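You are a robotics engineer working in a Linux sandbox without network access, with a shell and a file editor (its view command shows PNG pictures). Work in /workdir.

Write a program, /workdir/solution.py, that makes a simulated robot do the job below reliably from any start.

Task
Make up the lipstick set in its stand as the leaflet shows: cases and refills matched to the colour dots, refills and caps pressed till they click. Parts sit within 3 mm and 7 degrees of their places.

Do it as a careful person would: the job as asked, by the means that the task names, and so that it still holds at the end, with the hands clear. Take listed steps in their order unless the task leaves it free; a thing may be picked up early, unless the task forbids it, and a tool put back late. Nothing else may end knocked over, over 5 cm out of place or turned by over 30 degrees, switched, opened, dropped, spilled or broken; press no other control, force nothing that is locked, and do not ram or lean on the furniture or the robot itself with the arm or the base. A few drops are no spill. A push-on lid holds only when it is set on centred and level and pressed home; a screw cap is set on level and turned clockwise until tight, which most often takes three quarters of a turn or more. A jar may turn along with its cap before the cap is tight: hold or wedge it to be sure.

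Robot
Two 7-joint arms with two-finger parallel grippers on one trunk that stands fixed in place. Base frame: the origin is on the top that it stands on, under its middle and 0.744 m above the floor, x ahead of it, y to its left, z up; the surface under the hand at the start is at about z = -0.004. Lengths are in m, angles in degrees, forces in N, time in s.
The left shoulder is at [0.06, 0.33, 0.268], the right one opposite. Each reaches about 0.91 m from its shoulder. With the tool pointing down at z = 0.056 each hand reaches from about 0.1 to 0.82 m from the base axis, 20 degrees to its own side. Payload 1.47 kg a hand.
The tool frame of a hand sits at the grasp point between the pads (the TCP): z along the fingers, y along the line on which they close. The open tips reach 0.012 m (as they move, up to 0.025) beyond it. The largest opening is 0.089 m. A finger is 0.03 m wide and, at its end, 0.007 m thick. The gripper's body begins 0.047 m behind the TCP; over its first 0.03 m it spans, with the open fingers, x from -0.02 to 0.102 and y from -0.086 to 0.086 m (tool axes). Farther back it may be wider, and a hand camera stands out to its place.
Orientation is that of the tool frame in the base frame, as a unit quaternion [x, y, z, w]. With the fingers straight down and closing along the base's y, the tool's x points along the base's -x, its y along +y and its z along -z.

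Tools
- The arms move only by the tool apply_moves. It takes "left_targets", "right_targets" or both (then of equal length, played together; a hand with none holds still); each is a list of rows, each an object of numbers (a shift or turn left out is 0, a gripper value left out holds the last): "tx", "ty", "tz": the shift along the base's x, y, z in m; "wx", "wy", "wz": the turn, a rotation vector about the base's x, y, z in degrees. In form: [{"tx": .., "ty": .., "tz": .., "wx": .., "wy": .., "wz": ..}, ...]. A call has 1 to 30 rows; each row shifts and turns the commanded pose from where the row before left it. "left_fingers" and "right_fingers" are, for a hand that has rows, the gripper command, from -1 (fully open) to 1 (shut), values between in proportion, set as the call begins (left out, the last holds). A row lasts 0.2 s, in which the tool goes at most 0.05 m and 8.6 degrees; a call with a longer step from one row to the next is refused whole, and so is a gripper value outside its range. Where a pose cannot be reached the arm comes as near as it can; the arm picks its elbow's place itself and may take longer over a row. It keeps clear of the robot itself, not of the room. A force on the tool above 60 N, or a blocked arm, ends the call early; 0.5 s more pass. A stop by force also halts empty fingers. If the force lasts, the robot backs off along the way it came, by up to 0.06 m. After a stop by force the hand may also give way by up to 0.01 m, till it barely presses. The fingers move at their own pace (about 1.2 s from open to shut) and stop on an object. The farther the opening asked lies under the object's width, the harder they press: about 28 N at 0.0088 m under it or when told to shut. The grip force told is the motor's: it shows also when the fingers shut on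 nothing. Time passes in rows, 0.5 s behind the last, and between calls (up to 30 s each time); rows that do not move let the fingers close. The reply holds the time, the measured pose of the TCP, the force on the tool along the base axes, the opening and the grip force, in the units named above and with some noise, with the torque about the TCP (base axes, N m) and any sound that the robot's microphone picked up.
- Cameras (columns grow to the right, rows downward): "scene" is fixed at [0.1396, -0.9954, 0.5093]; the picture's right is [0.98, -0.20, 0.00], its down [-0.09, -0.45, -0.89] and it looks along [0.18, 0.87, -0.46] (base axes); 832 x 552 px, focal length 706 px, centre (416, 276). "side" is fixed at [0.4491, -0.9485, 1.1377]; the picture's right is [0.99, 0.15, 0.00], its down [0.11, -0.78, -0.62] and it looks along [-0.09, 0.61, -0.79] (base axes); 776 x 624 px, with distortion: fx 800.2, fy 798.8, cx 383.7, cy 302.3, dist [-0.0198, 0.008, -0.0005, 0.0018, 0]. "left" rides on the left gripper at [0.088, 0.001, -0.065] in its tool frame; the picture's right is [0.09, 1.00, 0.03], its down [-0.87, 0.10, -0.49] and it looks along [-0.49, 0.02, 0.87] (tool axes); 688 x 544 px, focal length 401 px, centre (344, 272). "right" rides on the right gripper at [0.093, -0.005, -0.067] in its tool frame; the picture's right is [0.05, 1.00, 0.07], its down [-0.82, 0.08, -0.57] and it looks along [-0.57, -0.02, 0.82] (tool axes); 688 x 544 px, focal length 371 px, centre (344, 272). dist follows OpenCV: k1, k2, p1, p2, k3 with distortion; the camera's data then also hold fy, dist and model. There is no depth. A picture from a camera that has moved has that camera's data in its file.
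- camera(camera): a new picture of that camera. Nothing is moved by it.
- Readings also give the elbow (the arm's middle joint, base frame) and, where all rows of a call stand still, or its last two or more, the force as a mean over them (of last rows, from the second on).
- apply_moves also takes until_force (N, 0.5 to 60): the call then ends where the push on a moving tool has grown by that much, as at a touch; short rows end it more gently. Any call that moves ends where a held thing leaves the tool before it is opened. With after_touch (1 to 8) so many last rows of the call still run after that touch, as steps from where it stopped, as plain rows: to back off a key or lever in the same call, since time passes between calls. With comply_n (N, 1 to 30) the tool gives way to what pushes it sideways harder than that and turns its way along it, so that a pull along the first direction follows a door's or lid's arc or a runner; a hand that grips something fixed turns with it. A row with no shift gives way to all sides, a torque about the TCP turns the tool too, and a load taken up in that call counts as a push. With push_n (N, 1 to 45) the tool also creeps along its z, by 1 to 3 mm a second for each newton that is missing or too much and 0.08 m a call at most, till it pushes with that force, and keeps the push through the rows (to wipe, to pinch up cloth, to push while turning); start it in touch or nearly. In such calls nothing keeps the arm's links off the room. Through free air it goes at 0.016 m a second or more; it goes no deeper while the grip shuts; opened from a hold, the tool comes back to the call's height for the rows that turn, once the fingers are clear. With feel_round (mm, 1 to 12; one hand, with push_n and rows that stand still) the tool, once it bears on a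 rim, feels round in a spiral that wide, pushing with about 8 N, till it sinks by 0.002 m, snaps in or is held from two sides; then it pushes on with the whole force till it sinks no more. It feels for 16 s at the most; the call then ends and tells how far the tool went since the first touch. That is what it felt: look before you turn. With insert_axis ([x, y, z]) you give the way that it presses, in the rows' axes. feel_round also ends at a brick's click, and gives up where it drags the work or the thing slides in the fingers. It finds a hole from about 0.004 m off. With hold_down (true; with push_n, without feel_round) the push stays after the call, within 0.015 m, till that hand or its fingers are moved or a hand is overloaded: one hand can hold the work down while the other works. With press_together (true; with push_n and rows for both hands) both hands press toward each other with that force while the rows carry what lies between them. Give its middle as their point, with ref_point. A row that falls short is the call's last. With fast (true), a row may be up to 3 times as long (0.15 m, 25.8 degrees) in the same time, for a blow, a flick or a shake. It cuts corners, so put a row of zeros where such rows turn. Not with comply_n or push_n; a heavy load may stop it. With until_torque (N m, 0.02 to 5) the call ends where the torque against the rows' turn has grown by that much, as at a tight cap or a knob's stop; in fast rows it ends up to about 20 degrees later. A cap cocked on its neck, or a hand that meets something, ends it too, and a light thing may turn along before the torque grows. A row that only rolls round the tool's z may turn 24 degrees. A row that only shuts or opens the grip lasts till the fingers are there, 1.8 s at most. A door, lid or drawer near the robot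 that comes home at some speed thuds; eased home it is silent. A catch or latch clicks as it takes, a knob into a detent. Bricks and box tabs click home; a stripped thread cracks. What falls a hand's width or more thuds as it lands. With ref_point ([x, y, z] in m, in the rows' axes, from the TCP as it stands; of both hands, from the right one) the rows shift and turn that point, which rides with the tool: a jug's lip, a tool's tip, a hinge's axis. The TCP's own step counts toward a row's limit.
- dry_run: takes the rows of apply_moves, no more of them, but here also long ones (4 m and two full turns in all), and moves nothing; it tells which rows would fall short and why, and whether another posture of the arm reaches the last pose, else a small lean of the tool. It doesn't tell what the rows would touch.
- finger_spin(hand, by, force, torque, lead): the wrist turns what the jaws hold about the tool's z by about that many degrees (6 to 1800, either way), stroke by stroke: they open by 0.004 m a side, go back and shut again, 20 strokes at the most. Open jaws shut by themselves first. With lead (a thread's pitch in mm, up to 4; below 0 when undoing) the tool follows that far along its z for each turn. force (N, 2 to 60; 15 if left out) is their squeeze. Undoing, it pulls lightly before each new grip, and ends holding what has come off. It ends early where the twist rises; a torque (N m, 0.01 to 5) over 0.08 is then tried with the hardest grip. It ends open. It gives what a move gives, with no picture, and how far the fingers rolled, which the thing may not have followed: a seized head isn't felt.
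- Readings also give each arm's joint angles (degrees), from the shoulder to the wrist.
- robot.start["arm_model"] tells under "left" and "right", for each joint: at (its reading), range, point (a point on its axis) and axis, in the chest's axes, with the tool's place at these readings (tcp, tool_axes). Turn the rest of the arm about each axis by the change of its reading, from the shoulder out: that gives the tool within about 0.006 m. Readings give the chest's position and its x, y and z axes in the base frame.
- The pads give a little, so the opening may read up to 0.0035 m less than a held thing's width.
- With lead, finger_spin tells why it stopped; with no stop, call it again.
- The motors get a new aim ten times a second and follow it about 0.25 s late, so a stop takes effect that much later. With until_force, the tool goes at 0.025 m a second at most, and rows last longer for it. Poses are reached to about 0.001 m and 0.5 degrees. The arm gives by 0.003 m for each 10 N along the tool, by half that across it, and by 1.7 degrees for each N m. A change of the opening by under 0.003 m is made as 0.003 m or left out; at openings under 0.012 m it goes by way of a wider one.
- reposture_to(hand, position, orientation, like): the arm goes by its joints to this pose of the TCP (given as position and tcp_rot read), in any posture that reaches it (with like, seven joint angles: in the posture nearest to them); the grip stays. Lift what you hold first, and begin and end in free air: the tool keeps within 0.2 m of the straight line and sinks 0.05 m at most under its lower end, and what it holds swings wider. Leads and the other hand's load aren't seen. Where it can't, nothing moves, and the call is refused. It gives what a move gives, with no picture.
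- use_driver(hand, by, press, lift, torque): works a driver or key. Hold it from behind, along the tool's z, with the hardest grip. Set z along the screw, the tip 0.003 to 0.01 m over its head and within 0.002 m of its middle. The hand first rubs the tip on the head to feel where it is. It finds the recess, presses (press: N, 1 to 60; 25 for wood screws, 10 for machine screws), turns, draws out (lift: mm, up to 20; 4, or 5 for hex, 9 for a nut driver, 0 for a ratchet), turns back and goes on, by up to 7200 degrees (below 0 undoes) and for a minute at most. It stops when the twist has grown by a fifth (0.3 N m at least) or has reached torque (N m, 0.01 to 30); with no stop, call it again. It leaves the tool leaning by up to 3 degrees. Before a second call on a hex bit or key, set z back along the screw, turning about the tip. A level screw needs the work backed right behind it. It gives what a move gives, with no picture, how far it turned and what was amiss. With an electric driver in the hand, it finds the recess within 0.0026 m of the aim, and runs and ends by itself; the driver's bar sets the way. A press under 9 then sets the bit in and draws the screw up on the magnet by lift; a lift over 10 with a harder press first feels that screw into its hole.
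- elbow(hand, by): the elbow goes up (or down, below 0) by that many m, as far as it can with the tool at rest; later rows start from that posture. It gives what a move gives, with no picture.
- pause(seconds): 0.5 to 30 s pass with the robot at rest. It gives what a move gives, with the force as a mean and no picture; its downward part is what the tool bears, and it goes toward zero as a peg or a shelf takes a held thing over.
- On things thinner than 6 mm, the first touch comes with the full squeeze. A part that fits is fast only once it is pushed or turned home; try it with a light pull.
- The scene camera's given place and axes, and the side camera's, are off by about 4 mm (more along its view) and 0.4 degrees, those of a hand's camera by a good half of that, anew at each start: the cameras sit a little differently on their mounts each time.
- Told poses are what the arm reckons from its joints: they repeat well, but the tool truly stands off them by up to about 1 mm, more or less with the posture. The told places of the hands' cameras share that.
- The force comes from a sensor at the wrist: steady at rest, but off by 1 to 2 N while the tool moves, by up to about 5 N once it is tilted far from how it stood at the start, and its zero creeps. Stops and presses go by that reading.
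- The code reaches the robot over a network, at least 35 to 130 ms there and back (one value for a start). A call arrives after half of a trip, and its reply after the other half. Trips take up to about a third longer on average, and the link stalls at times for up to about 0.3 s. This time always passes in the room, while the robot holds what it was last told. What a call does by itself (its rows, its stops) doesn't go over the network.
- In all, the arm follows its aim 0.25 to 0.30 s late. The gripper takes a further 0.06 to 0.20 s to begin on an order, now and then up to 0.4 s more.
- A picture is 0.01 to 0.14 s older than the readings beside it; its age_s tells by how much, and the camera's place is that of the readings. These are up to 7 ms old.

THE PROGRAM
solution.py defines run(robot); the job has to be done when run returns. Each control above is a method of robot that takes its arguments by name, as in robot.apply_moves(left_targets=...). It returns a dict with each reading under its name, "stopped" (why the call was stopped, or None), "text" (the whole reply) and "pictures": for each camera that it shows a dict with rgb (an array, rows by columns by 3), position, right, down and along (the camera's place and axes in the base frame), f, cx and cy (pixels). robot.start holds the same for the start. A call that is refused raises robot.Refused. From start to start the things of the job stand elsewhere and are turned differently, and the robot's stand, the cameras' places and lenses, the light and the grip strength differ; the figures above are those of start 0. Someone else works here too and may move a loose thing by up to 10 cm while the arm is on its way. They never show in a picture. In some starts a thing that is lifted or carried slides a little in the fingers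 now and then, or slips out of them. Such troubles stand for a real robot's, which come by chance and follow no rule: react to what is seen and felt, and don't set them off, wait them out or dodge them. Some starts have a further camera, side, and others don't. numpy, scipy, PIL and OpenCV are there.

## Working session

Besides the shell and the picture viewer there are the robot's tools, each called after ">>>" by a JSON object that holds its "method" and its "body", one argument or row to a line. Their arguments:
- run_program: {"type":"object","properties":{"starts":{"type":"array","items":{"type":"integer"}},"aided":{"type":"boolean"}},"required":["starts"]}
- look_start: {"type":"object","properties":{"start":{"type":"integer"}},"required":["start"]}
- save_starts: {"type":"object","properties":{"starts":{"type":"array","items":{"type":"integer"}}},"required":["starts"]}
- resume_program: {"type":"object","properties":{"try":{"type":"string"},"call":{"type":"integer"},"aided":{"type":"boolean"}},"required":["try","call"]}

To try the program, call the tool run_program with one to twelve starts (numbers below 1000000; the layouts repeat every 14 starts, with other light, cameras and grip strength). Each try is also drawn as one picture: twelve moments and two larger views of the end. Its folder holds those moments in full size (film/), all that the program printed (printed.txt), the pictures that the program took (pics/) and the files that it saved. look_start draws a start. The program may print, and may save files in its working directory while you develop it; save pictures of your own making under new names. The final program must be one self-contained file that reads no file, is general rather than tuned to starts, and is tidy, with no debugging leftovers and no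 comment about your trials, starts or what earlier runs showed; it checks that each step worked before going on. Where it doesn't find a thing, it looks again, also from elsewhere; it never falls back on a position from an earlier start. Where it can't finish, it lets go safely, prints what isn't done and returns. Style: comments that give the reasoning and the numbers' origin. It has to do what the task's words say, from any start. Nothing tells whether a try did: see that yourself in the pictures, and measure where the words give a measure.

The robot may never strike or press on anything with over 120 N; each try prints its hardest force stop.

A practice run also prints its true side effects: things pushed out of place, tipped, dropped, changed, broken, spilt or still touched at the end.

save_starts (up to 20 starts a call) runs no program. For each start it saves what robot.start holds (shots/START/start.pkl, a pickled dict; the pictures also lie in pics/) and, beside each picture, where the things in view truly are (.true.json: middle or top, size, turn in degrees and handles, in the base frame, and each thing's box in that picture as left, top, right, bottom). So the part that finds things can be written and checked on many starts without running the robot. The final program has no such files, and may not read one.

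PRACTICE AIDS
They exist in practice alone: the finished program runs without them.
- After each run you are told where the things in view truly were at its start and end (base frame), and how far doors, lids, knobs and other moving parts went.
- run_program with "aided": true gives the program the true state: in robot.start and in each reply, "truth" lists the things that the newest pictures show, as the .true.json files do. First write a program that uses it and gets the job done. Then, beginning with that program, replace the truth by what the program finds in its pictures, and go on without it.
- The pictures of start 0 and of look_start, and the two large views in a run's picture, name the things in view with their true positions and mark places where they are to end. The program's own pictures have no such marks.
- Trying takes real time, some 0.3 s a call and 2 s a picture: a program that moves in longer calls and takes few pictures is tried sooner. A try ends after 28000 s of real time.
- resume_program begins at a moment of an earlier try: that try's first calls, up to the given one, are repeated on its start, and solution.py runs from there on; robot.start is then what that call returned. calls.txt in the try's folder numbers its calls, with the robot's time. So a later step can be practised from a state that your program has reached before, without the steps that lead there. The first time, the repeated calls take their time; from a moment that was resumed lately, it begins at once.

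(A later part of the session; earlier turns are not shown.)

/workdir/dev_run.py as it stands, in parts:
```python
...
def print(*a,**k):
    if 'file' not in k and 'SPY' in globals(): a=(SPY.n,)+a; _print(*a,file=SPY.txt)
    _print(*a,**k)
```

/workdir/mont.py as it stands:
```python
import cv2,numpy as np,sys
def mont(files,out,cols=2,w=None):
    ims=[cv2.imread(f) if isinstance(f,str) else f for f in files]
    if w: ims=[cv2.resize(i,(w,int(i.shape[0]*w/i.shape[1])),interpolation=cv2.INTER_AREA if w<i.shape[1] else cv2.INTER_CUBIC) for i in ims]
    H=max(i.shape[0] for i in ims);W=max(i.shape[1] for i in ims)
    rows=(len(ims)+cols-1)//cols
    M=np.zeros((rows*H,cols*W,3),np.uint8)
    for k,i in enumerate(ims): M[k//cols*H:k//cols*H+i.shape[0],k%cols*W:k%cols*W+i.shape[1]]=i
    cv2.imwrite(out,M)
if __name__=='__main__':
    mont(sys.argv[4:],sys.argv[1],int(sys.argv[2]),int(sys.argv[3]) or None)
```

>>> {"method": "run_program", "body": {
  "starts": [134,137,138,139,140,141,142,143,144,145,146,147]
}}

```text
start 134: the program ran to its end; ended at 1335 s after 794 calls; force stops 0; side effects: none; picture: runs/058_start134/film.png
truly, at the start (base frame, m): lipstick case middle [0.404, 0.213, 0.017], turned -66.0 degrees; lipstick case middle [0.082, 0.181, 0.017], turned 46.0 degrees; lipstick case middle [0.328, 0.069, 0.017], turned 150.0 degrees; lipstick case middle [0.256, 0.064, 0.017], turned 89.0 degrees; lip brush middle [0.089, -0.517, 0.049], turned -119.0 degrees; lipstick refill middle [0.293, -0.308, 0.003], turned 2.0 degrees; clear lipstick cap middle [0.412, 0.125, 0.008], turned 172.0 degrees; lipstick refill middle [0.389, -0.391, 0.003], turned -55.0 degrees; clear lipstick cap middle [0.383, -0.014, 0.008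], turned -168.0 degrees; lipstick refill middle [0.316, -0.373, 0.003], turned -113.0 degrees; clear lipstick cap middle [0.235, 0.016, 0.008], turned 154.0 degrees; lipstick refill middle [0.212, -0.519, 0.003], turned 54.0 degrees; clear lipstick cap middle [0.153, 0.111, 0.008], turned 68.0 degrees; lipstick leaflet middle [0.531, -0.226, 0.123], turned -84.0 degrees; lipstick stand middle [0.218, -0.169, 0.01], turned -129.0 degrees
truly, at the end (base frame, m): lipstick case middle [0.279, -0.107, 0.027], turned -91.0 degrees; lipstick case middle [0.251, -0.141, 0.027], turned -172.0 degrees; lipstick case middle [0.224, -0.176, 0.027], turned -71.0 degrees; lipstick case middle [0.195, -0.211, 0.027], turned -171.0 degrees; lip brush middle [0.168, -0.244, 0.054], turned 67.0 degrees; lipstick refill middle [0.279, -0.107, 0.052], turned 51.0 degrees; clear lipstick cap middle [0.279, -0.107, 0.06], turned 170.0 degrees; lipstick refill middle [0.251, -0.141, 0.052], turned 65.0 degrees; clear lipstick cap middle [0.251, -0.141, 0.06], turned 127.0 degrees; lipstick refill middle [0.224, -0.176, 0.052], turned -125.0 degrees; clear lipstick cap middle [0.224, -0.176, 0.06], turned 66.0 degrees; lipstick refill middle [0.195, -0.211, 0.052], turned 72.0 degrees; clear lipstick cap middle [0.195, -0.211, 0.06], turned -158.0 degrees; lipstick stand middle [0.218, -0.17, 0.01], turned -129.0 degrees; lipstick leaflet middle [0.531, -0.226, 0.123], turned -84.0 degrees; refill holder middle [0.147, -0.453, 0.005], turned -132.0 degrees
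Setback: the cap is gone from its place.
The set is complete.

start 137: the program ran to its end; ended at 1304 s after 807 calls; force stops 0; side effects: none; picture: runs/058_start137/film.png
truly, at the start (base frame, m): lipstick case middle [0.39, 0.202, 0.017], turned -164.0 degrees; lipstick case middle [0.455, 0.497, 0.017], turned -166.0 degrees; lipstick case middle [0.299, 0.309, 0.017], turned -149.0 degrees; lipstick case middle [0.349, 0.366, 0.017], turned 150.0 degrees; lip brush middle [0.129, -0.224, 0.048], turned 122.0 degrees; lipstick refill middle [0.215, -0.104, 0.003], turned -150.0 degrees; clear lipstick cap middle [0.521, 0.316, 0.008], turned 66.0 degrees; lipstick refill middle [0.376, -0.3, 0.003], turned -157.0 degrees; clear lipstick cap middle [0.309, 0.487, 0.008], turned 27.0 degrees; lipstick refill middle [0.275, -0.151, 0.003], turned -101.0 degrees; clear lipstick cap middle [0.069, 0.44, 0.008], turned 127.0 degrees; lipstick refill middle [0.243, -0.243, 0.003], turned 38.0 degrees; clear lipstick cap middle [0.343, 0.294, 0.008], turned -145.0 degrees; lipstick leaflet middle [0.593, 0.019, 0.124], turned -95.0 degrees; lipstick stand middle [0.249, 0.052, 0.009], turned -128.0 degrees
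truly, at the end (base frame, m): lipstick case middle [0.307, 0.114, 0.027], turned -97.0 degrees; lipstick case middle [0.281, 0.08, 0.027], turned 112.0 degrees; lipstick case middle [0.253, 0.045, 0.027], turned -157.0 degrees; lipstick case middle [0.227, 0.011, 0.027], turned -100.0 degrees; lip brush middle [0.199, -0.024, 0.053], turned -56.0 degrees; lipstick refill middle [0.307, 0.114, 0.051], turned 53.0 degrees; clear lipstick cap middle [0.307, 0.114, 0.059], turned 168.0 degrees; lipstick refill middle [0.281, 0.08, 0.051], turned 82.0 degrees; clear lipstick cap middle [0.281, 0.08, 0.059], turned -37.0 degrees; lipstick refill middle [0.253, 0.045, 0.051], turned -129.0 degrees; clear lipstick cap middle [0.253, 0.045, 0.059], turned 8.0 degrees; lipstick refill middle [0.227, 0.011, 0.051], turned -150.0 degrees; clear lipstick cap middle [0.227, 0.011, 0.059], turned -20.0 degrees; lipstick stand middle [0.248, 0.051, 0.009], turned -128.0 degrees; refill holder middle [0.105, -0.142, 0.005], turned -73.0 degrees; lipstick leaflet middle [0.593, 0.019, 0.124], turned -95.0 degrees
The set is complete.

start 138: the program ran to its end; ended at 1109 s after 684 calls; force stops 0; side effects: none; picture: runs/058_start138/film.png
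truly, at the start (base frame, m): lipstick case middle [0.083, 0.136, 0.013], turned 26.0 degrees; lipstick case middle [0.143, 0.203, 0.013], turned 105.0 degrees; lipstick case middle [0.415, 0.202, 0.013], turned -117.0 degrees; lipstick case middle [0.31, 0.149, 0.013], turned 5.0 degrees; lip brush middle [0.32, -0.387, 0.045], turned 38.0 degrees; lipstick refill middle [0.1, -0.18, -0.001], turned 119.0 degrees; clear lipstick cap middle [0.339, -0.235, 0.003], turned -94.0 degrees; lipstick refill middle [0.18, -0.192, -0.001], turned -52.0 degrees; clear lipstick cap middle [0.263, 0.317, 0.003], turned 25.0 degrees; lipstick refill middle [0.164, -0.249, -0.001], turned 174.0 degrees; clear lipstick cap middle [0.212, 0.151, 0.003], turned 26.0 degrees; lipstick refill middle [0.428, -0.266, -0.001], turned 175.0 degrees; clear lipstick cap middle [0.26, 0.205, 0.003], turned 170.0 degrees; refill holder middle [0.287, -0.306, 0.0], turned -68.0 degrees; lipstick leaflet middle [0.602, -0.058, 0.119], turned -88.0 degrees; lipstick stand middle [0.333, -0.047, 0.005], turned -112.0 degrees
truly, at the end (base frame, m): lipstick case middle [0.373, 0.032, 0.023], turned -11.0 degrees; lipstick case middle [0.356, -0.01, 0.023], turned -97.0 degrees; lipstick case middle [0.339, -0.051, 0.023], turned -138.0 degrees; lipstick case middle [0.323, -0.093, 0.023], turned -17.0 degrees; lip brush middle [0.306, -0.135, 0.049], turned 90.0 degrees; lipstick refill middle [0.373, 0.032, 0.048], turned 55.0 degrees; clear lipstick cap middle [0.373, 0.032, 0.055], turned 6.0 degrees; lipstick refill middle [0.356, -0.01, 0.048], turned 55.0 degrees; clear lipstick cap middle [0.356, -0.01, 0.055], turned 37.0 degrees; lipstick refill middle [0.339, -0.051, 0.048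], turned -127.0 degrees; clear lipstick cap middle [0.339, -0.051, 0.055], turned -170.0 degrees; lipstick refill middle [0.323, -0.093, 0.048], turned -97.0 degrees; clear lipstick cap middle [0.323, -0.093, 0.055], turned 129.0 degrees; lipstick leaflet middle [0.602, -0.058, 0.119], turned -88.0 degrees; lipstick stand middle [0.333, -0.047, 0.005], turned -112.0 degrees; refill holder middle [0.287, -0.306, 0.0], turned -68.0 degrees
The set is complete.

start 139: the program ran to its end; ended at 1429 s after 927 calls; force stops 0; side effects: none; picture: runs/058_start139/film.png
truly, at the start (base frame, m): lipstick case middle [0.105, 0.004, 0.017], turned 90.0 degrees; lipstick case middle [0.227, -0.215, 0.017], turned -128.0 degrees; lipstick case middle [0.472, 0.217, 0.017], turned -126.0 degrees; lipstick case middle [0.065, 0.048, 0.017], turned -153.0 degrees; lip brush middle [0.362, -0.415, 0.048], turned 145.0 degrees; lipstick refill middle [0.468, -0.323, 0.002], turned -123.0 degrees; clear lipstick cap middle [0.213, 0.127, 0.007], turned 125.0 degrees; lipstick refill middle [0.297, -0.301, 0.002], turned 174.0 degrees; clear lipstick cap middle [0.408, 0.247, 0.007], turned -136.0 degrees; lipstick refill middle [0.154, -0.481, 0.002], turned 116.0 degrees; clear lipstick cap middle [0.419, 0.152, 0.007], turned 75.0 degrees; lipstick refill middle [0.192, -0.284, 0.002], turned 133.0 degrees; clear lipstick cap middle [0.278, 0.302, 0.007], turned 63.0 degrees; lipstick leaflet middle [0.544, -0.061, 0.119], turned -90.0 degrees; lipstick stand middle [0.306, -0.114, 0.009], turned -89.0 degrees; refill holder middle [0.376, -0.33, 0.004], turned -99.0 degrees
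truly, at the end (base frame, m): lipstick case middle [0.313, -0.027, 0.026], turned -29.0 degrees; lipstick case middle [0.313, -0.072, 0.026], turned -90.0 degrees; lipstick case middle [0.313, -0.116, 0.026], turned 9.0 degrees; lipstick case middle [0.315, -0.16, 0.026], turned -75.0 degrees; lip brush middle [0.315, -0.205, 0.053], turned 177.0 degrees; lipstick refill middle [0.313, -0.027, 0.051], turned -91.0 degrees; clear lipstick cap middle [0.313, -0.027, 0.059], turned 102.0 degrees; lipstick refill middle [0.313, -0.072, 0.051], turned -90.0 degrees; clear lipstick cap middle [0.313, -0.072, 0.059], turned -180.0 degrees; lipstick refill middle [0.313, -0.116, 0.051], turned -62.0 degrees; clear lipstick cap middle [0.313, -0.116, 0.059], turned 105.0 degrees; lipstick refill middle [0.315, -0.16, 0.051], turned 78.0 degrees; clear lipstick cap middle [0.315, -0.16, 0.059], turned -2.0 degrees; lipstick leaflet middle [0.544, -0.061, 0.119], turned -90.0 degrees; lipstick stand middle [0.306, -0.114, 0.009], turned -89.0 degrees; refill holder middle [0.376, -0.33, 0.004], turned -99.0 degrees
Setback: the case is gone from its place.
Setback: the cap does not go into its place.
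The set is complete.

start 140: the program ran to its end; ended at 1083 s after 637 calls; force stops 0; side effects: none; picture: runs/058_start140/film.png
truly, at the start (base frame, m): lipstick case middle [0.288, 0.032, 0.016], turned -119.0 degrees; lipstick case middle [0.145, 0.043, 0.016], turned 52.0 degrees; lipstick case middle [0.101, -0.001, 0.016], turned -144.0 degrees; lipstick case middle [0.057, 0.204, 0.016], turned -54.0 degrees; lip brush middle [0.258, -0.538, 0.046], turned 173.0 degrees; lipstick refill middle [0.355, -0.253, 0.003], turned 49.0 degrees; clear lipstick cap middle [0.242, -0.306, 0.007], turned -134.0 degrees; lipstick refill middle [0.301, -0.387, 0.003], turned 124.0 degrees; clear lipstick cap middle [0.332, 0.03, 0.007], turned 108.0 degrees; lipstick refill middle [0.128, -0.068, 0.003], turned 11.0 degrees; clear lipstick cap middle [0.196, 0.044, 0.007], turned -28.0 degrees; lipstick refill middle [0.41, -0.485, 0.003], turned 110.0 degrees; clear lipstick cap middle [0.235, 0.221, 0.007], turned 83.0 degrees; lipstick leaflet middle [0.615, -0.143, 0.12], turned -88.0 degrees; lipstick stand middle [0.276, -0.145, 0.008], turned -118.0 degrees; refill holder middle [0.221, -0.464, 0.004], turned -64.0 degrees
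truly, at the end (base frame, m): lipstick case middle [0.32, -0.075, 0.025], turned 17.0 degrees; lipstick case middle [0.301, -0.112, 0.025], turned -170.0 degrees; lipstick case middle [0.281, -0.151, 0.025], turned 54.0 degrees; lipstick case middle [0.261, -0.188, 0.025], turned 174.0 degrees; lip brush middle [0.241, -0.225, 0.051], turned 84.0 degrees; lipstick refill middle [0.32, -0.075, 0.049], turned -123.0 degrees; clear lipstick cap middle [0.32, -0.075, 0.056], turned -1.0 degrees; lipstick refill middle [0.301, -0.112, 0.049], turned 62.0 degrees; clear lipstick cap middle [0.301, -0.112, 0.056], turned -56.0 degrees; lipstick refill middle [0.281, -0.151, 0.049], turned -116.0 degrees; clear lipstick cap middle [0.281, -0.151, 0.056], turned -59.0 degrees; lipstick refill middle [0.261, -0.188, 0.049], turned -102.0 degrees; clear lipstick cap middle [0.261, -0.188, 0.056], turned 150.0 degrees; lipstick stand middle [0.275, -0.145, 0.008], turned -118.0 degrees; lipstick leaflet middle [0.615, -0.143, 0.12], turned -88.0 degrees; refill holder middle [0.222, -0.466, 0.004], turned -64.0 degrees
Setback: the fingers missed the refill.
The set is complete.

start 141: the program ran to its end; ended at 1164 s after 722 calls; force stops 0; side effects: none; picture: runs/058_start141/film.png
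truly, at the start (base frame, m): lipstick case middle [0.362, 0.32, 0.011], turned 85.0 degrees; lipstick case middle [0.481, 0.532, 0.011], turned -65.0 degrees; lipstick case middle [0.35, 0.518, 0.011], turned 48.0 degrees; lipstick case middle [0.581, 0.405, 0.011], turned 74.0 degrees; lip brush middle [0.149, -0.156, 0.04], turned -34.0 degrees; lipstick refill middle [0.296, 0.007, -0.002], turned 101.0 degrees; clear lipstick cap middle [0.35, 0.011, 0.002], turned -32.0 degrees; lipstick refill middle [0.127, -0.218, -0.002], turned -140.0 degrees; clear lipstick cap middle [0.434, 0.388, 0.002], turned 145.0 degrees; lipstick refill middle [0.177, 0.118, -0.002], turned 88.0 degrees; clear lipstick cap middle [0.503, 0.361, 0.002], turned -90.0 degrees; lipstick refill middle [0.314, -0.191, -0.002], turned 68.0 degrees; clear lipstick cap middle [0.307, 0.433, 0.002], turned 25.0 degrees; lipstick stand middle [0.299, 0.166, 0.003], turned -114.0 degrees; lipstick leaflet middle [0.65, 0.112, 0.119], turned -107.0 degrees; refill holder middle [0.183, -0.082, -0.001], turned -115.0 degrees
truly, at the end (base frame, m): lipstick case middle [0.341, 0.238, 0.02], turned -26.0 degrees; lipstick case middle [0.323, 0.2, 0.02], turned -165.0 degrees; lipstick case middle [0.306, 0.162, 0.02], turned 5.0 degrees; lipstick case middle [0.289, 0.124, 0.02], turned -11.0 degrees; lip brush middle [0.271, 0.086, 0.045], turned 107.0 degrees; lipstick refill middle [0.341, 0.238, 0.043], turned -96.0 degrees; clear lipstick cap middle [0.341, 0.238, 0.05], turned -139.0 degrees; lipstick refill middle [0.323, 0.2, 0.043], turned -116.0 degrees; clear lipstick cap middle [0.323, 0.2, 0.05], turned 36.0 degrees; lipstick refill middle [0.306, 0.162, 0.043], turned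 -88.0 degrees; clear lipstick cap middle [0.306, 0.162, 0.05], turned 164.0 degrees; lipstick refill middle [0.289, 0.124, 0.043], turned 52.0 degrees; clear lipstick cap middle [0.289, 0.124, 0.05], turned -145.0 degrees; lipstick stand middle [0.3, 0.166, 0.003], turned -114.0 degrees; refill holder middle [0.183, -0.082, -0.001], turned -115.0 degrees; lipstick leaflet middle [0.65, 0.112, 0.119], turned -107.0 degrees
Setback: the refill slipped out of the left hand.
The set is complete.

start 142: the program ran to its end; ended at 1372 s after 795 calls; force stops 0; side effects: none; picture: runs/058_start142/film.png
truly, at the start (base frame, m): lipstick case middle [0.437, 0.531, 0.015], turned 90.0 degrees; lipstick case middle [0.134, 0.205, 0.015], turned 147.0 degrees; lipstick case middle [0.322, 0.298, 0.015], turned -109.0 degrees; lipstick case middle [0.352, 0.262, 0.015], turned 16.0 degrees; lip brush middle [0.205, -0.205, 0.045], turned 175.0 degrees; lipstick refill middle [0.171, -0.113, 0.001], turned 121.0 degrees; clear lipstick cap middle [0.497, 0.295, 0.006], turned 112.0 degrees; lipstick refill middle [0.387, -0.068, 0.001], turned 153.0 degrees; clear lipstick cap middle [0.382, 0.227, 0.006], turned -163.0 degrees; lipstick refill middle [0.065, -0.092, 0.001], turned -77.0 degrees; clear lipstick cap middle [0.438, 0.304, 0.006], turned -90.0 degrees; lipstick refill middle [0.132, -0.042, 0.001], turned 35.0 degrees; clear lipstick cap middle [0.559, 0.38, 0.006], turned -6.0 degrees; lipstick leaflet middle [0.606, 0.041, 0.118], turned -110.0 degrees; lipstick stand middle [0.294, 0.128, 0.007], turned -57.0 degrees; refill holder middle [0.227, -0.125, 0.003], turned -105.0 degrees
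truly, at the end (base frame, m): lipstick case middle [0.253, 0.2, 0.024], turned 155.0 degrees; lipstick case middle [0.277, 0.165, 0.024], turned -14.0 degrees; lipstick case middle [0.301, 0.129, 0.024], turned -105.0 degrees; lipstick case middle [0.324, 0.095, 0.024], turned 92.0 degrees; lip brush middle [0.348, 0.059, 0.05], turned -106.0 degrees; lipstick refill middle [0.253, 0.2, 0.048], turned -54.0 degrees; clear lipstick cap middle [0.253, 0.2, 0.056], turned -118.0 degrees; lipstick refill middle [0.277, 0.165, 0.048], turned -67.0 degrees; clear lipstick cap middle [0.277, 0.165, 0.056], turned 123.0 degrees; lipstick refill middle [0.301, 0.129, 0.048], turned -78.0 degrees; clear lipstick cap middle [0.301, 0.129, 0.056], turned -56.0 degrees; lipstick refill middle [0.324, 0.095, 0.048], turned 120.0 degrees; clear lipstick cap middle [0.324, 0.095, 0.056], turned -147.0 degrees; refill holder middle [0.227, -0.125, 0.003], turned -105.0 degrees; lipstick leaflet middle [0.606, 0.041, 0.118], turned -110.0 degrees; lipstick stand middle [0.293, 0.127, 0.007], turned -56.0 degrees
Setback: the refill is not where it was seen before.
Setback: the cap did not click.
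The set is complete.

start 143: the program ran to its end; ended at 1235 s after 767 calls; force stops 0; side effects: none; picture: runs/058_start143/film.png
truly, at the start (base frame, m): lipstick case middle [0.313, 0.546, 0.011], turned 172.0 degrees; lipstick case middle [0.392, 0.582, 0.011], turned 121.0 degrees; lipstick case middle [0.417, 0.424, 0.011], turned -98.0 degrees; lipstick case middle [0.221, 0.389, 0.011], turned -97.0 degrees; lip brush middle [0.309, -0.144, 0.041], turned -23.0 degrees; lipstick refill middle [0.21, -0.017, -0.002], turned 179.0 degrees; clear lipstick cap middle [0.522, 0.517, 0.002], turned -45.0 degrees; lipstick refill middle [0.434, -0.058, -0.002], turned 6.0 degrees; clear lipstick cap middle [0.356, 0.336, 0.002], turned -102.0 degrees; lipstick refill middle [0.33, -0.225, -0.002], turned 100.0 degrees; clear lipstick cap middle [0.443, 0.639, 0.002], turned -127.0 degrees; lipstick refill middle [0.146, 0.164, -0.002], turned 152.0 degrees; clear lipstick cap middle [0.22, 0.44, 0.002], turned 16.0 degrees; lipstick leaflet middle [0.581, 0.153, 0.124], turned -87.0 degrees; lipstick stand middle [0.269, 0.164, 0.003], turned -131.0 degrees; refill holder middle [0.293, -0.063, -0.001], turned -79.0 degrees
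truly, at the end (base frame, m): lipstick case middle [0.329, 0.221, 0.02], turned 127.0 degrees; lipstick case middle [0.301, 0.19, 0.02], turned 66.0 degrees; lipstick case middle [0.273, 0.158, 0.02], turned -111.0 degrees; lipstick case middle [0.245, 0.126, 0.02], turned 87.0 degrees; lip brush middle [0.218, 0.094, 0.046], turned 58.0 degrees; lipstick refill middle [0.329, 0.221, 0.044], turned -172.0 degrees; clear lipstick cap middle [0.329, 0.221, 0.051], turned -11.0 degrees; lipstick refill middle [0.301, 0.19, 0.044], turned -145.0 degrees; clear lipstick cap middle [0.301, 0.19, 0.051], turned -154.0 degrees; lipstick refill middle [0.273, 0.158, 0.044], turned -147.0 degrees; clear lipstick cap middle [0.273, 0.158, 0.051], turned -12.0 degrees; lipstick refill middle [0.245, 0.126, 0.044], turned -146.0 degrees; clear lipstick cap middle [0.245, 0.126, 0.051], turned 154.0 degrees; lipstick stand middle [0.269, 0.164, 0.003], turned -131.0 degrees; refill holder middle [0.293, -0.063, -0.001], turned -79.0 degrees; lipstick leaflet middle [0.581, 0.153, 0.124], turned -87.0 degrees
Setback: the fingers missed the refill.
The set is complete.

start 144: the program ran to its end; ended at 1535 s after 965 calls; force stops 0; side effects: none; picture: runs/058_start144/film.png
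truly, at the start (base frame, m): lipstick case middle [0.447, 0.133, 0.016], turned 103.0 degrees; lipstick case middle [0.285, 0.323, 0.016], turned -52.0 degrees; lipstick case middle [0.313, 0.222, 0.016], turned -108.0 degrees; lipstick case middle [0.484, 0.037, 0.016], turned 109.0 degrees; lip brush middle [0.216, -0.434, 0.046], turned 111.0 degrees; lipstick refill middle [0.14, -0.125, 0.002], turned -51.0 degrees; clear lipstick cap middle [0.417, 0.036, 0.006], turned 43.0 degrees; lipstick refill middle [0.141, -0.25, 0.002], turned 50.0 degrees; clear lipstick cap middle [0.06, 0.217, 0.006], turned -19.0 degrees; lipstick refill middle [0.44, -0.311, 0.002], turned 136.0 degrees; clear lipstick cap middle [0.4, -0.032, 0.006], turned -60.0 degrees; lipstick refill middle [0.174, -0.292, 0.002], turned -31.0 degrees; clear lipstick cap middle [0.267, 0.164, 0.006], turned 175.0 degrees; lipstick leaflet middle [0.637, -0.166, 0.128], turned -96.0 degrees; lipstick stand middle [0.317, -0.091, 0.008], turned -80.0 degrees; refill holder middle [0.259, -0.363, 0.003], turned -121.0 degrees
truly, at the end (base frame, m): lipstick case middle [0.312, -0.004, 0.025], turned -95.0 degrees; lipstick case middle [0.319, -0.045, 0.025], turned -169.0 degrees; lipstick case middle [0.327, -0.087, 0.025], turned 24.0 degrees; lipstick case middle [0.336, -0.129, 0.025], turned 120.0 degrees; lip brush middle [0.344, -0.171, 0.051], turned 63.0 degrees; lipstick refill middle [0.312, -0.004, 0.049], turned 86.0 degrees; clear lipstick cap middle [0.312, -0.004, 0.056], turned 38.0 degrees; lipstick refill middle [0.319, -0.045, 0.049], turned -169.0 degrees; clear lipstick cap middle [0.319, -0.045, 0.056], turned 87.0 degrees; lipstick refill middle [0.327, -0.087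, 0.049], turned -49.0 degrees; clear lipstick cap middle [0.327, -0.087, 0.056], turned -66.0 degrees; lipstick refill middle [0.336, -0.129, 0.049], turned 86.0 degrees; clear lipstick cap middle [0.336, -0.129, 0.056], turned 12.0 degrees; lipstick stand middle [0.32, -0.087, 0.008], turned -79.0 degrees; lipstick leaflet middle [0.637, -0.166, 0.128], turned -96.0 degrees; refill holder middle [0.259, -0.363, 0.003], turned -121.0 degrees
Setback: the fingers missed the refill.
The set is complete.

start 145: the program ran to its end; ended at 1415 s after 985 calls; force stops 0; side effects: none; picture: runs/058_start145/film.png
truly, at the start (base frame, m): lipstick case middle [0.185, 0.135, 0.017], turned 117.0 degrees; lipstick case middle [0.2, 0.39, 0.017], turned -148.0 degrees; lipstick case middle [0.325, 0.3, 0.017], turned 37.0 degrees; lipstick case middle [0.453, 0.392, 0.017], turned 129.0 degrees; lip brush middle [0.237, -0.292, 0.047], turned -177.0 degrees; lipstick refill middle [0.382, -0.32, 0.004], turned 140.0 degrees; clear lipstick cap middle [0.242, 0.149, 0.008], turned 114.0 degrees; lipstick refill middle [0.425, -0.253, 0.004], turned 29.0 degrees; clear lipstick cap middle [0.3, 0.207, 0.008], turned 171.0 degrees; lipstick refill middle [0.335, -0.352, 0.004], turned 62.0 degrees; clear lipstick cap middle [0.422, 0.147, 0.008], turned -59.0 degrees; lipstick refill middle [0.419, -0.182, 0.004], turned -92.0 degrees; clear lipstick cap middle [0.425, 0.249, 0.008], turned 126.0 degrees; lipstick stand middle [0.32, 0.033, 0.01], turned -101.0 degrees; lipstick leaflet middle [0.636, 0.004, 0.126], turned -89.0 degrees; refill holder middle [0.201, -0.218, 0.005], turned -64.0 degrees
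truly, at the end (base frame, m): lipstick case middle [0.343, 0.111, 0.026], turned 92.0 degrees; lipstick case middle [0.335, 0.071, 0.026], turned -10.0 degrees; lipstick case middle [0.326, 0.029, 0.026], turned 44.0 degrees; lipstick case middle [0.318, -0.012, 0.026], turned 71.0 degrees; lip brush middle [0.31, -0.054, 0.052], turned 127.0 degrees; lipstick refill middle [0.343, 0.111, 0.05], turned 110.0 degrees; clear lipstick cap middle [0.343, 0.111, 0.057], turned -70.0 degrees; lipstick refill middle [0.335, 0.071, 0.05], turned -112.0 degrees; clear lipstick cap middle [0.335, 0.071, 0.057], turned -158.0 degrees; lipstick refill middle [0.326, 0.029, 0.05], turned -72.0 degrees; clear lipstick cap middle [0.326, 0.029, 0.057], turned -70.0 degrees; lipstick refill middle [0.318, -0.012, 0.05], turned 81.0 degrees; clear lipstick cap middle [0.318, -0.012, 0.057], turned -36.0 degrees; lipstick stand middle [0.32, 0.032, 0.01], turned -101.0 degrees; lipstick leaflet middle [0.636, 0.004, 0.126], turned -89.0 degrees; refill holder middle [0.201, -0.218, 0.005], turned -64.0 degrees
Setback: the refill does not go into its place.
Setback: the cap does not go into its place.
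Setback: the brush has shifted against the stand.
Setback: the brush has shifted against the stand.
The set is complete.

start 146: the program ran to its end; ended at 1210 s after 748 calls; force stops 0; side effects: none; picture: runs/058_start146/film.png
truly, at the start (base frame, m): lipstick case middle [0.388, 0.137, 0.02], turned -46.0 degrees; lipstick case middle [0.29, 0.216, 0.02], turned -19.0 degrees; lipstick case middle [0.358, 0.084, 0.02], turned 154.0 degrees; lipstick case middle [0.244, 0.067, 0.02], turned 153.0 degrees; lip brush middle [0.403, -0.514, 0.051], turned 25.0 degrees; lipstick refill middle [0.13, -0.136, 0.006], turned 11.0 degrees; clear lipstick cap middle [0.206, 0.159, 0.01], turned -90.0 degrees; lipstick refill middle [0.356, -0.291, 0.006], turned -117.0 degrees; clear lipstick cap middle [0.091, -0.018, 0.01], turned 10.0 degrees; lipstick refill middle [0.413, -0.252, 0.006], turned -49.0 degrees; clear lipstick cap middle [0.156, -0.051, 0.01], turned 62.0 degrees; lipstick refill middle [0.3, -0.477, 0.006], turned 142.0 degrees; clear lipstick cap middle [0.022, 0.103, 0.01], turned -173.0 degrees; lipstick leaflet middle [0.632, -0.081, 0.125], turned -88.0 degrees; lipstick stand middle [0.306, -0.087, 0.012], turned -117.0 degrees; refill holder middle [0.408, -0.429, 0.007], turned -94.0 degrees
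truly, at the end (base frame, m): lipstick case middle [0.353, -0.014, 0.03], turned -23.0 degrees; lipstick case middle [0.333, -0.053, 0.03], turned -77.0 degrees; lipstick case middle [0.313, -0.092, 0.03], turned 111.0 degrees; lipstick case middle [0.293, -0.131, 0.03], turned 168.0 degrees; lip brush middle [0.273, -0.171, 0.056], turned -150.0 degrees; lipstick refill middle [0.353, -0.014, 0.054], turned 77.0 degrees; clear lipstick cap middle [0.353, -0.014, 0.062], turned 3.0 degrees; lipstick refill middle [0.333, -0.053, 0.054], turned -133.0 degrees; clear lipstick cap middle [0.333, -0.053, 0.062], turned -102.0 degrees; lipstick refill middle [0.313, -0.092, 0.054], turned 61.0 degrees; clear lipstick cap middle [0.313, -0.092, 0.062], turned -147.0 degrees; lipstick refill middle [0.293, -0.131, 0.054], turned 78.0 degrees; clear lipstick cap middle [0.293, -0.131, 0.062], turned -57.0 degrees; lipstick stand middle [0.307, -0.087, 0.012], turned -117.0 degrees; lipstick leaflet middle [0.632, -0.081, 0.125], turned -88.0 degrees; refill holder middle [0.408, -0.429, 0.007], turned -94.0 degrees
The set is complete.

start 147: the program ran to its end; ended at 1216 s after 739 calls; force stops 0; side effects: none; picture: runs/058_start147/film.png
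truly, at the start (base frame, m): lipstick case middle [0.164, 0.028, 0.017], turned -121.0 degrees; lipstick case middle [0.292, 0.152, 0.017], turned -141.0 degrees; lipstick case middle [0.104, 0.168, 0.017], turned -174.0 degrees; lipstick case middle [0.124, -0.112, 0.017], turned -36.0 degrees; lip brush middle [0.296, -0.494, 0.047], turned -170.0 degrees; lipstick refill middle [0.126, -0.26, 0.003], turned -144.0 degrees; clear lipstick cap middle [0.338, -0.02, 0.007], turned -122.0 degrees; lipstick refill middle [0.175, -0.279, 0.003], turned 66.0 degrees; clear lipstick cap middle [0.339, 0.076, 0.007], turned -173.0 degrees; lipstick refill middle [0.471, -0.398, 0.003], turned 163.0 degrees; clear lipstick cap middle [0.061, 0.102, 0.007], turned -106.0 degrees; lipstick refill middle [0.377, -0.33, 0.003], turned 144.0 degrees; clear lipstick cap middle [0.259, 0.095, 0.007], turned 119.0 degrees; lipstick leaflet middle [0.518, -0.107, 0.121], turned -106.0 degrees; refill holder middle [0.304, -0.411, 0.004], turned -95.0 degrees; lipstick stand middle [0.285, -0.167, 0.009], turned -76.0 degrees
truly, at the end (base frame, m): lipstick case middle [0.273, -0.084, 0.026], turned 107.0 degrees; lipstick case middle [0.283, -0.126, 0.026], turned -30.0 degrees; lipstick case middle [0.293, -0.167, 0.026], turned 126.0 degrees; lipstick case middle [0.304, -0.209, 0.026], turned -126.0 degrees; lip brush middle [0.314, -0.25, 0.052], turned 147.0 degrees; lipstick refill middle [0.273, -0.084, 0.05], turned 78.0 degrees; clear lipstick cap middle [0.273, -0.084, 0.057], turned 87.0 degrees; lipstick refill middle [0.283, -0.126, 0.05], turned -175.0 degrees; clear lipstick cap middle [0.283, -0.126, 0.057], turned -92.0 degrees; lipstick refill middle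 [0.293, -0.167, 0.05], turned -68.0 degrees; clear lipstick cap middle [0.293, -0.167, 0.057], turned 32.0 degrees; lipstick refill middle [0.304, -0.209, 0.05], turned 141.0 degrees; clear lipstick cap middle [0.304, -0.209, 0.057], turned -112.0 degrees; lipstick leaflet middle [0.518, -0.107, 0.121], turned -106.0 degrees; lipstick stand middle [0.285, -0.167, 0.009], turned -76.0 degrees; refill holder middle [0.304, -0.411, 0.004], turned -95.0 degrees
Setback: the fingers missed the refill.
Setback: the refill is not where it was seen before.
The set is complete.
```

```bash
cd /workdir && python - <<'E'
import numpy as np
# end truth: stand (x,y,turn), four cases and brush (x,y)
D={134:((.218,-.17,-129),[(.279,-.107),(.251,-.141),(.224,-.176),(.195,-.211),(.168,-.244)]),
137:((.248,.051,-128),[(.307,.114),(.281,.08),(.253,.045),(.227,.011),(.199,-.024)]),
138:((.333,-.047,-112),[(.373,.032),(.356,-.01),(.339,-.051),(.323,-.093),(.306,-.135)]),
139:((.306,-.114,-89),[(.313,-.027),(.313,-.072),(.313,-.116),(.315,-.16),(.315,-.205)]),
140:((.275,-.145,-118),[(.32,-.075),(.301,-.112),(.281,-.151),(.261,-.188),(.241,-.225)]),
141:((.3,.166,-114),[(.341,.238),(.323,.2),(.306,.162),(.289,.124),(.271,.086)]),
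142:((.293,.127,-56),[(.253,.2),(.277,.165),(.301,.129),(.324,.095),(.348,.059)]),
143:((.269,.164,-131),[(.329,.221),(.301,.19),(.273,.158),(.245,.126),(.218,.094)]),
144:((.32,-.087,-79),[(.312,-.004),(.319,-.045),(.327,-.087),(.336,-.129),(.344,-.171)]),
145:((.32,.032,-101),[(.343,.111),(.335,.071),(.326,.029),(.318,-.012),(.31,-.054)]),
146:((.307,-.087,-117),[(.353,-.014),(.333,-.053),(.313,-.092),(.293,-.131),(.273,-.171)]),
147:((.285,-.167,-76),[(.273,-.084),(.283,-.126),(.293,-.167),(.304,-.209),(.314,-.25)])}
S=np.array([(x,.008) for x in (-.084,-.041,.002,.045,.088)])
for k,((x,y,a),P) in D.items():
    a=np.radians(a); R=np.array([[np.cos(a),-np.sin(a)],[np.sin(a),np.cos(a)]]); l=(np.array(P)-(x,y))@R
    s=(l[:,0]@S[:,0])/(S[:,0]@S[:,0]); print(k,round(s,3),(np.linalg.norm(l-s*S,axis=1)*1000).round(1))
E
python - <<'E'
import glob,cv2
from mont import mont
ims=[]
for r in sorted(glob.glob('runs/058_*')):
    F=sorted(glob.glob(r+'/pics/*.png'),key=lambda f:int(f.split('/')[-1].split('_')[0]))
    im=cv2.imread(F[-2]); cv2.putText(im,r[-3:],(6,26),0,.9,(0,255,255),2); ims.append(im)
mont(ims,'o.png',4,500)
E
```

```text
134 1.028 [1.1 1.4 1.2 0.3 1.6]
137 1.018 [0.6 1.4 0.6 1.4 0.7]
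138 1.044 [1.  0.9 1.4 0.7 0.5]
139 1.033 [0.3 0.7 1.3 0.3 0.9]
140 0.988 [1.  0.9 0.5 0.1 0.5]
141 0.972 [0.9 0.8 1.  1.1 1.8]
142 0.987 [0.2 0.1 0.9 0.6 0.4]
143 0.982 [0.1 0.8 0.9 1.1 0.5]
144 0.99 [0.2 1.2 1.2 0.4 0.4]
145 0.98 [0.5 1.1 1.4 1.5 1.2]
146 1.023 [0.3 0.5 0.7 0.8 0.4]
147 0.995 [0.5 0.5 0.2 0.7 0.1]
```

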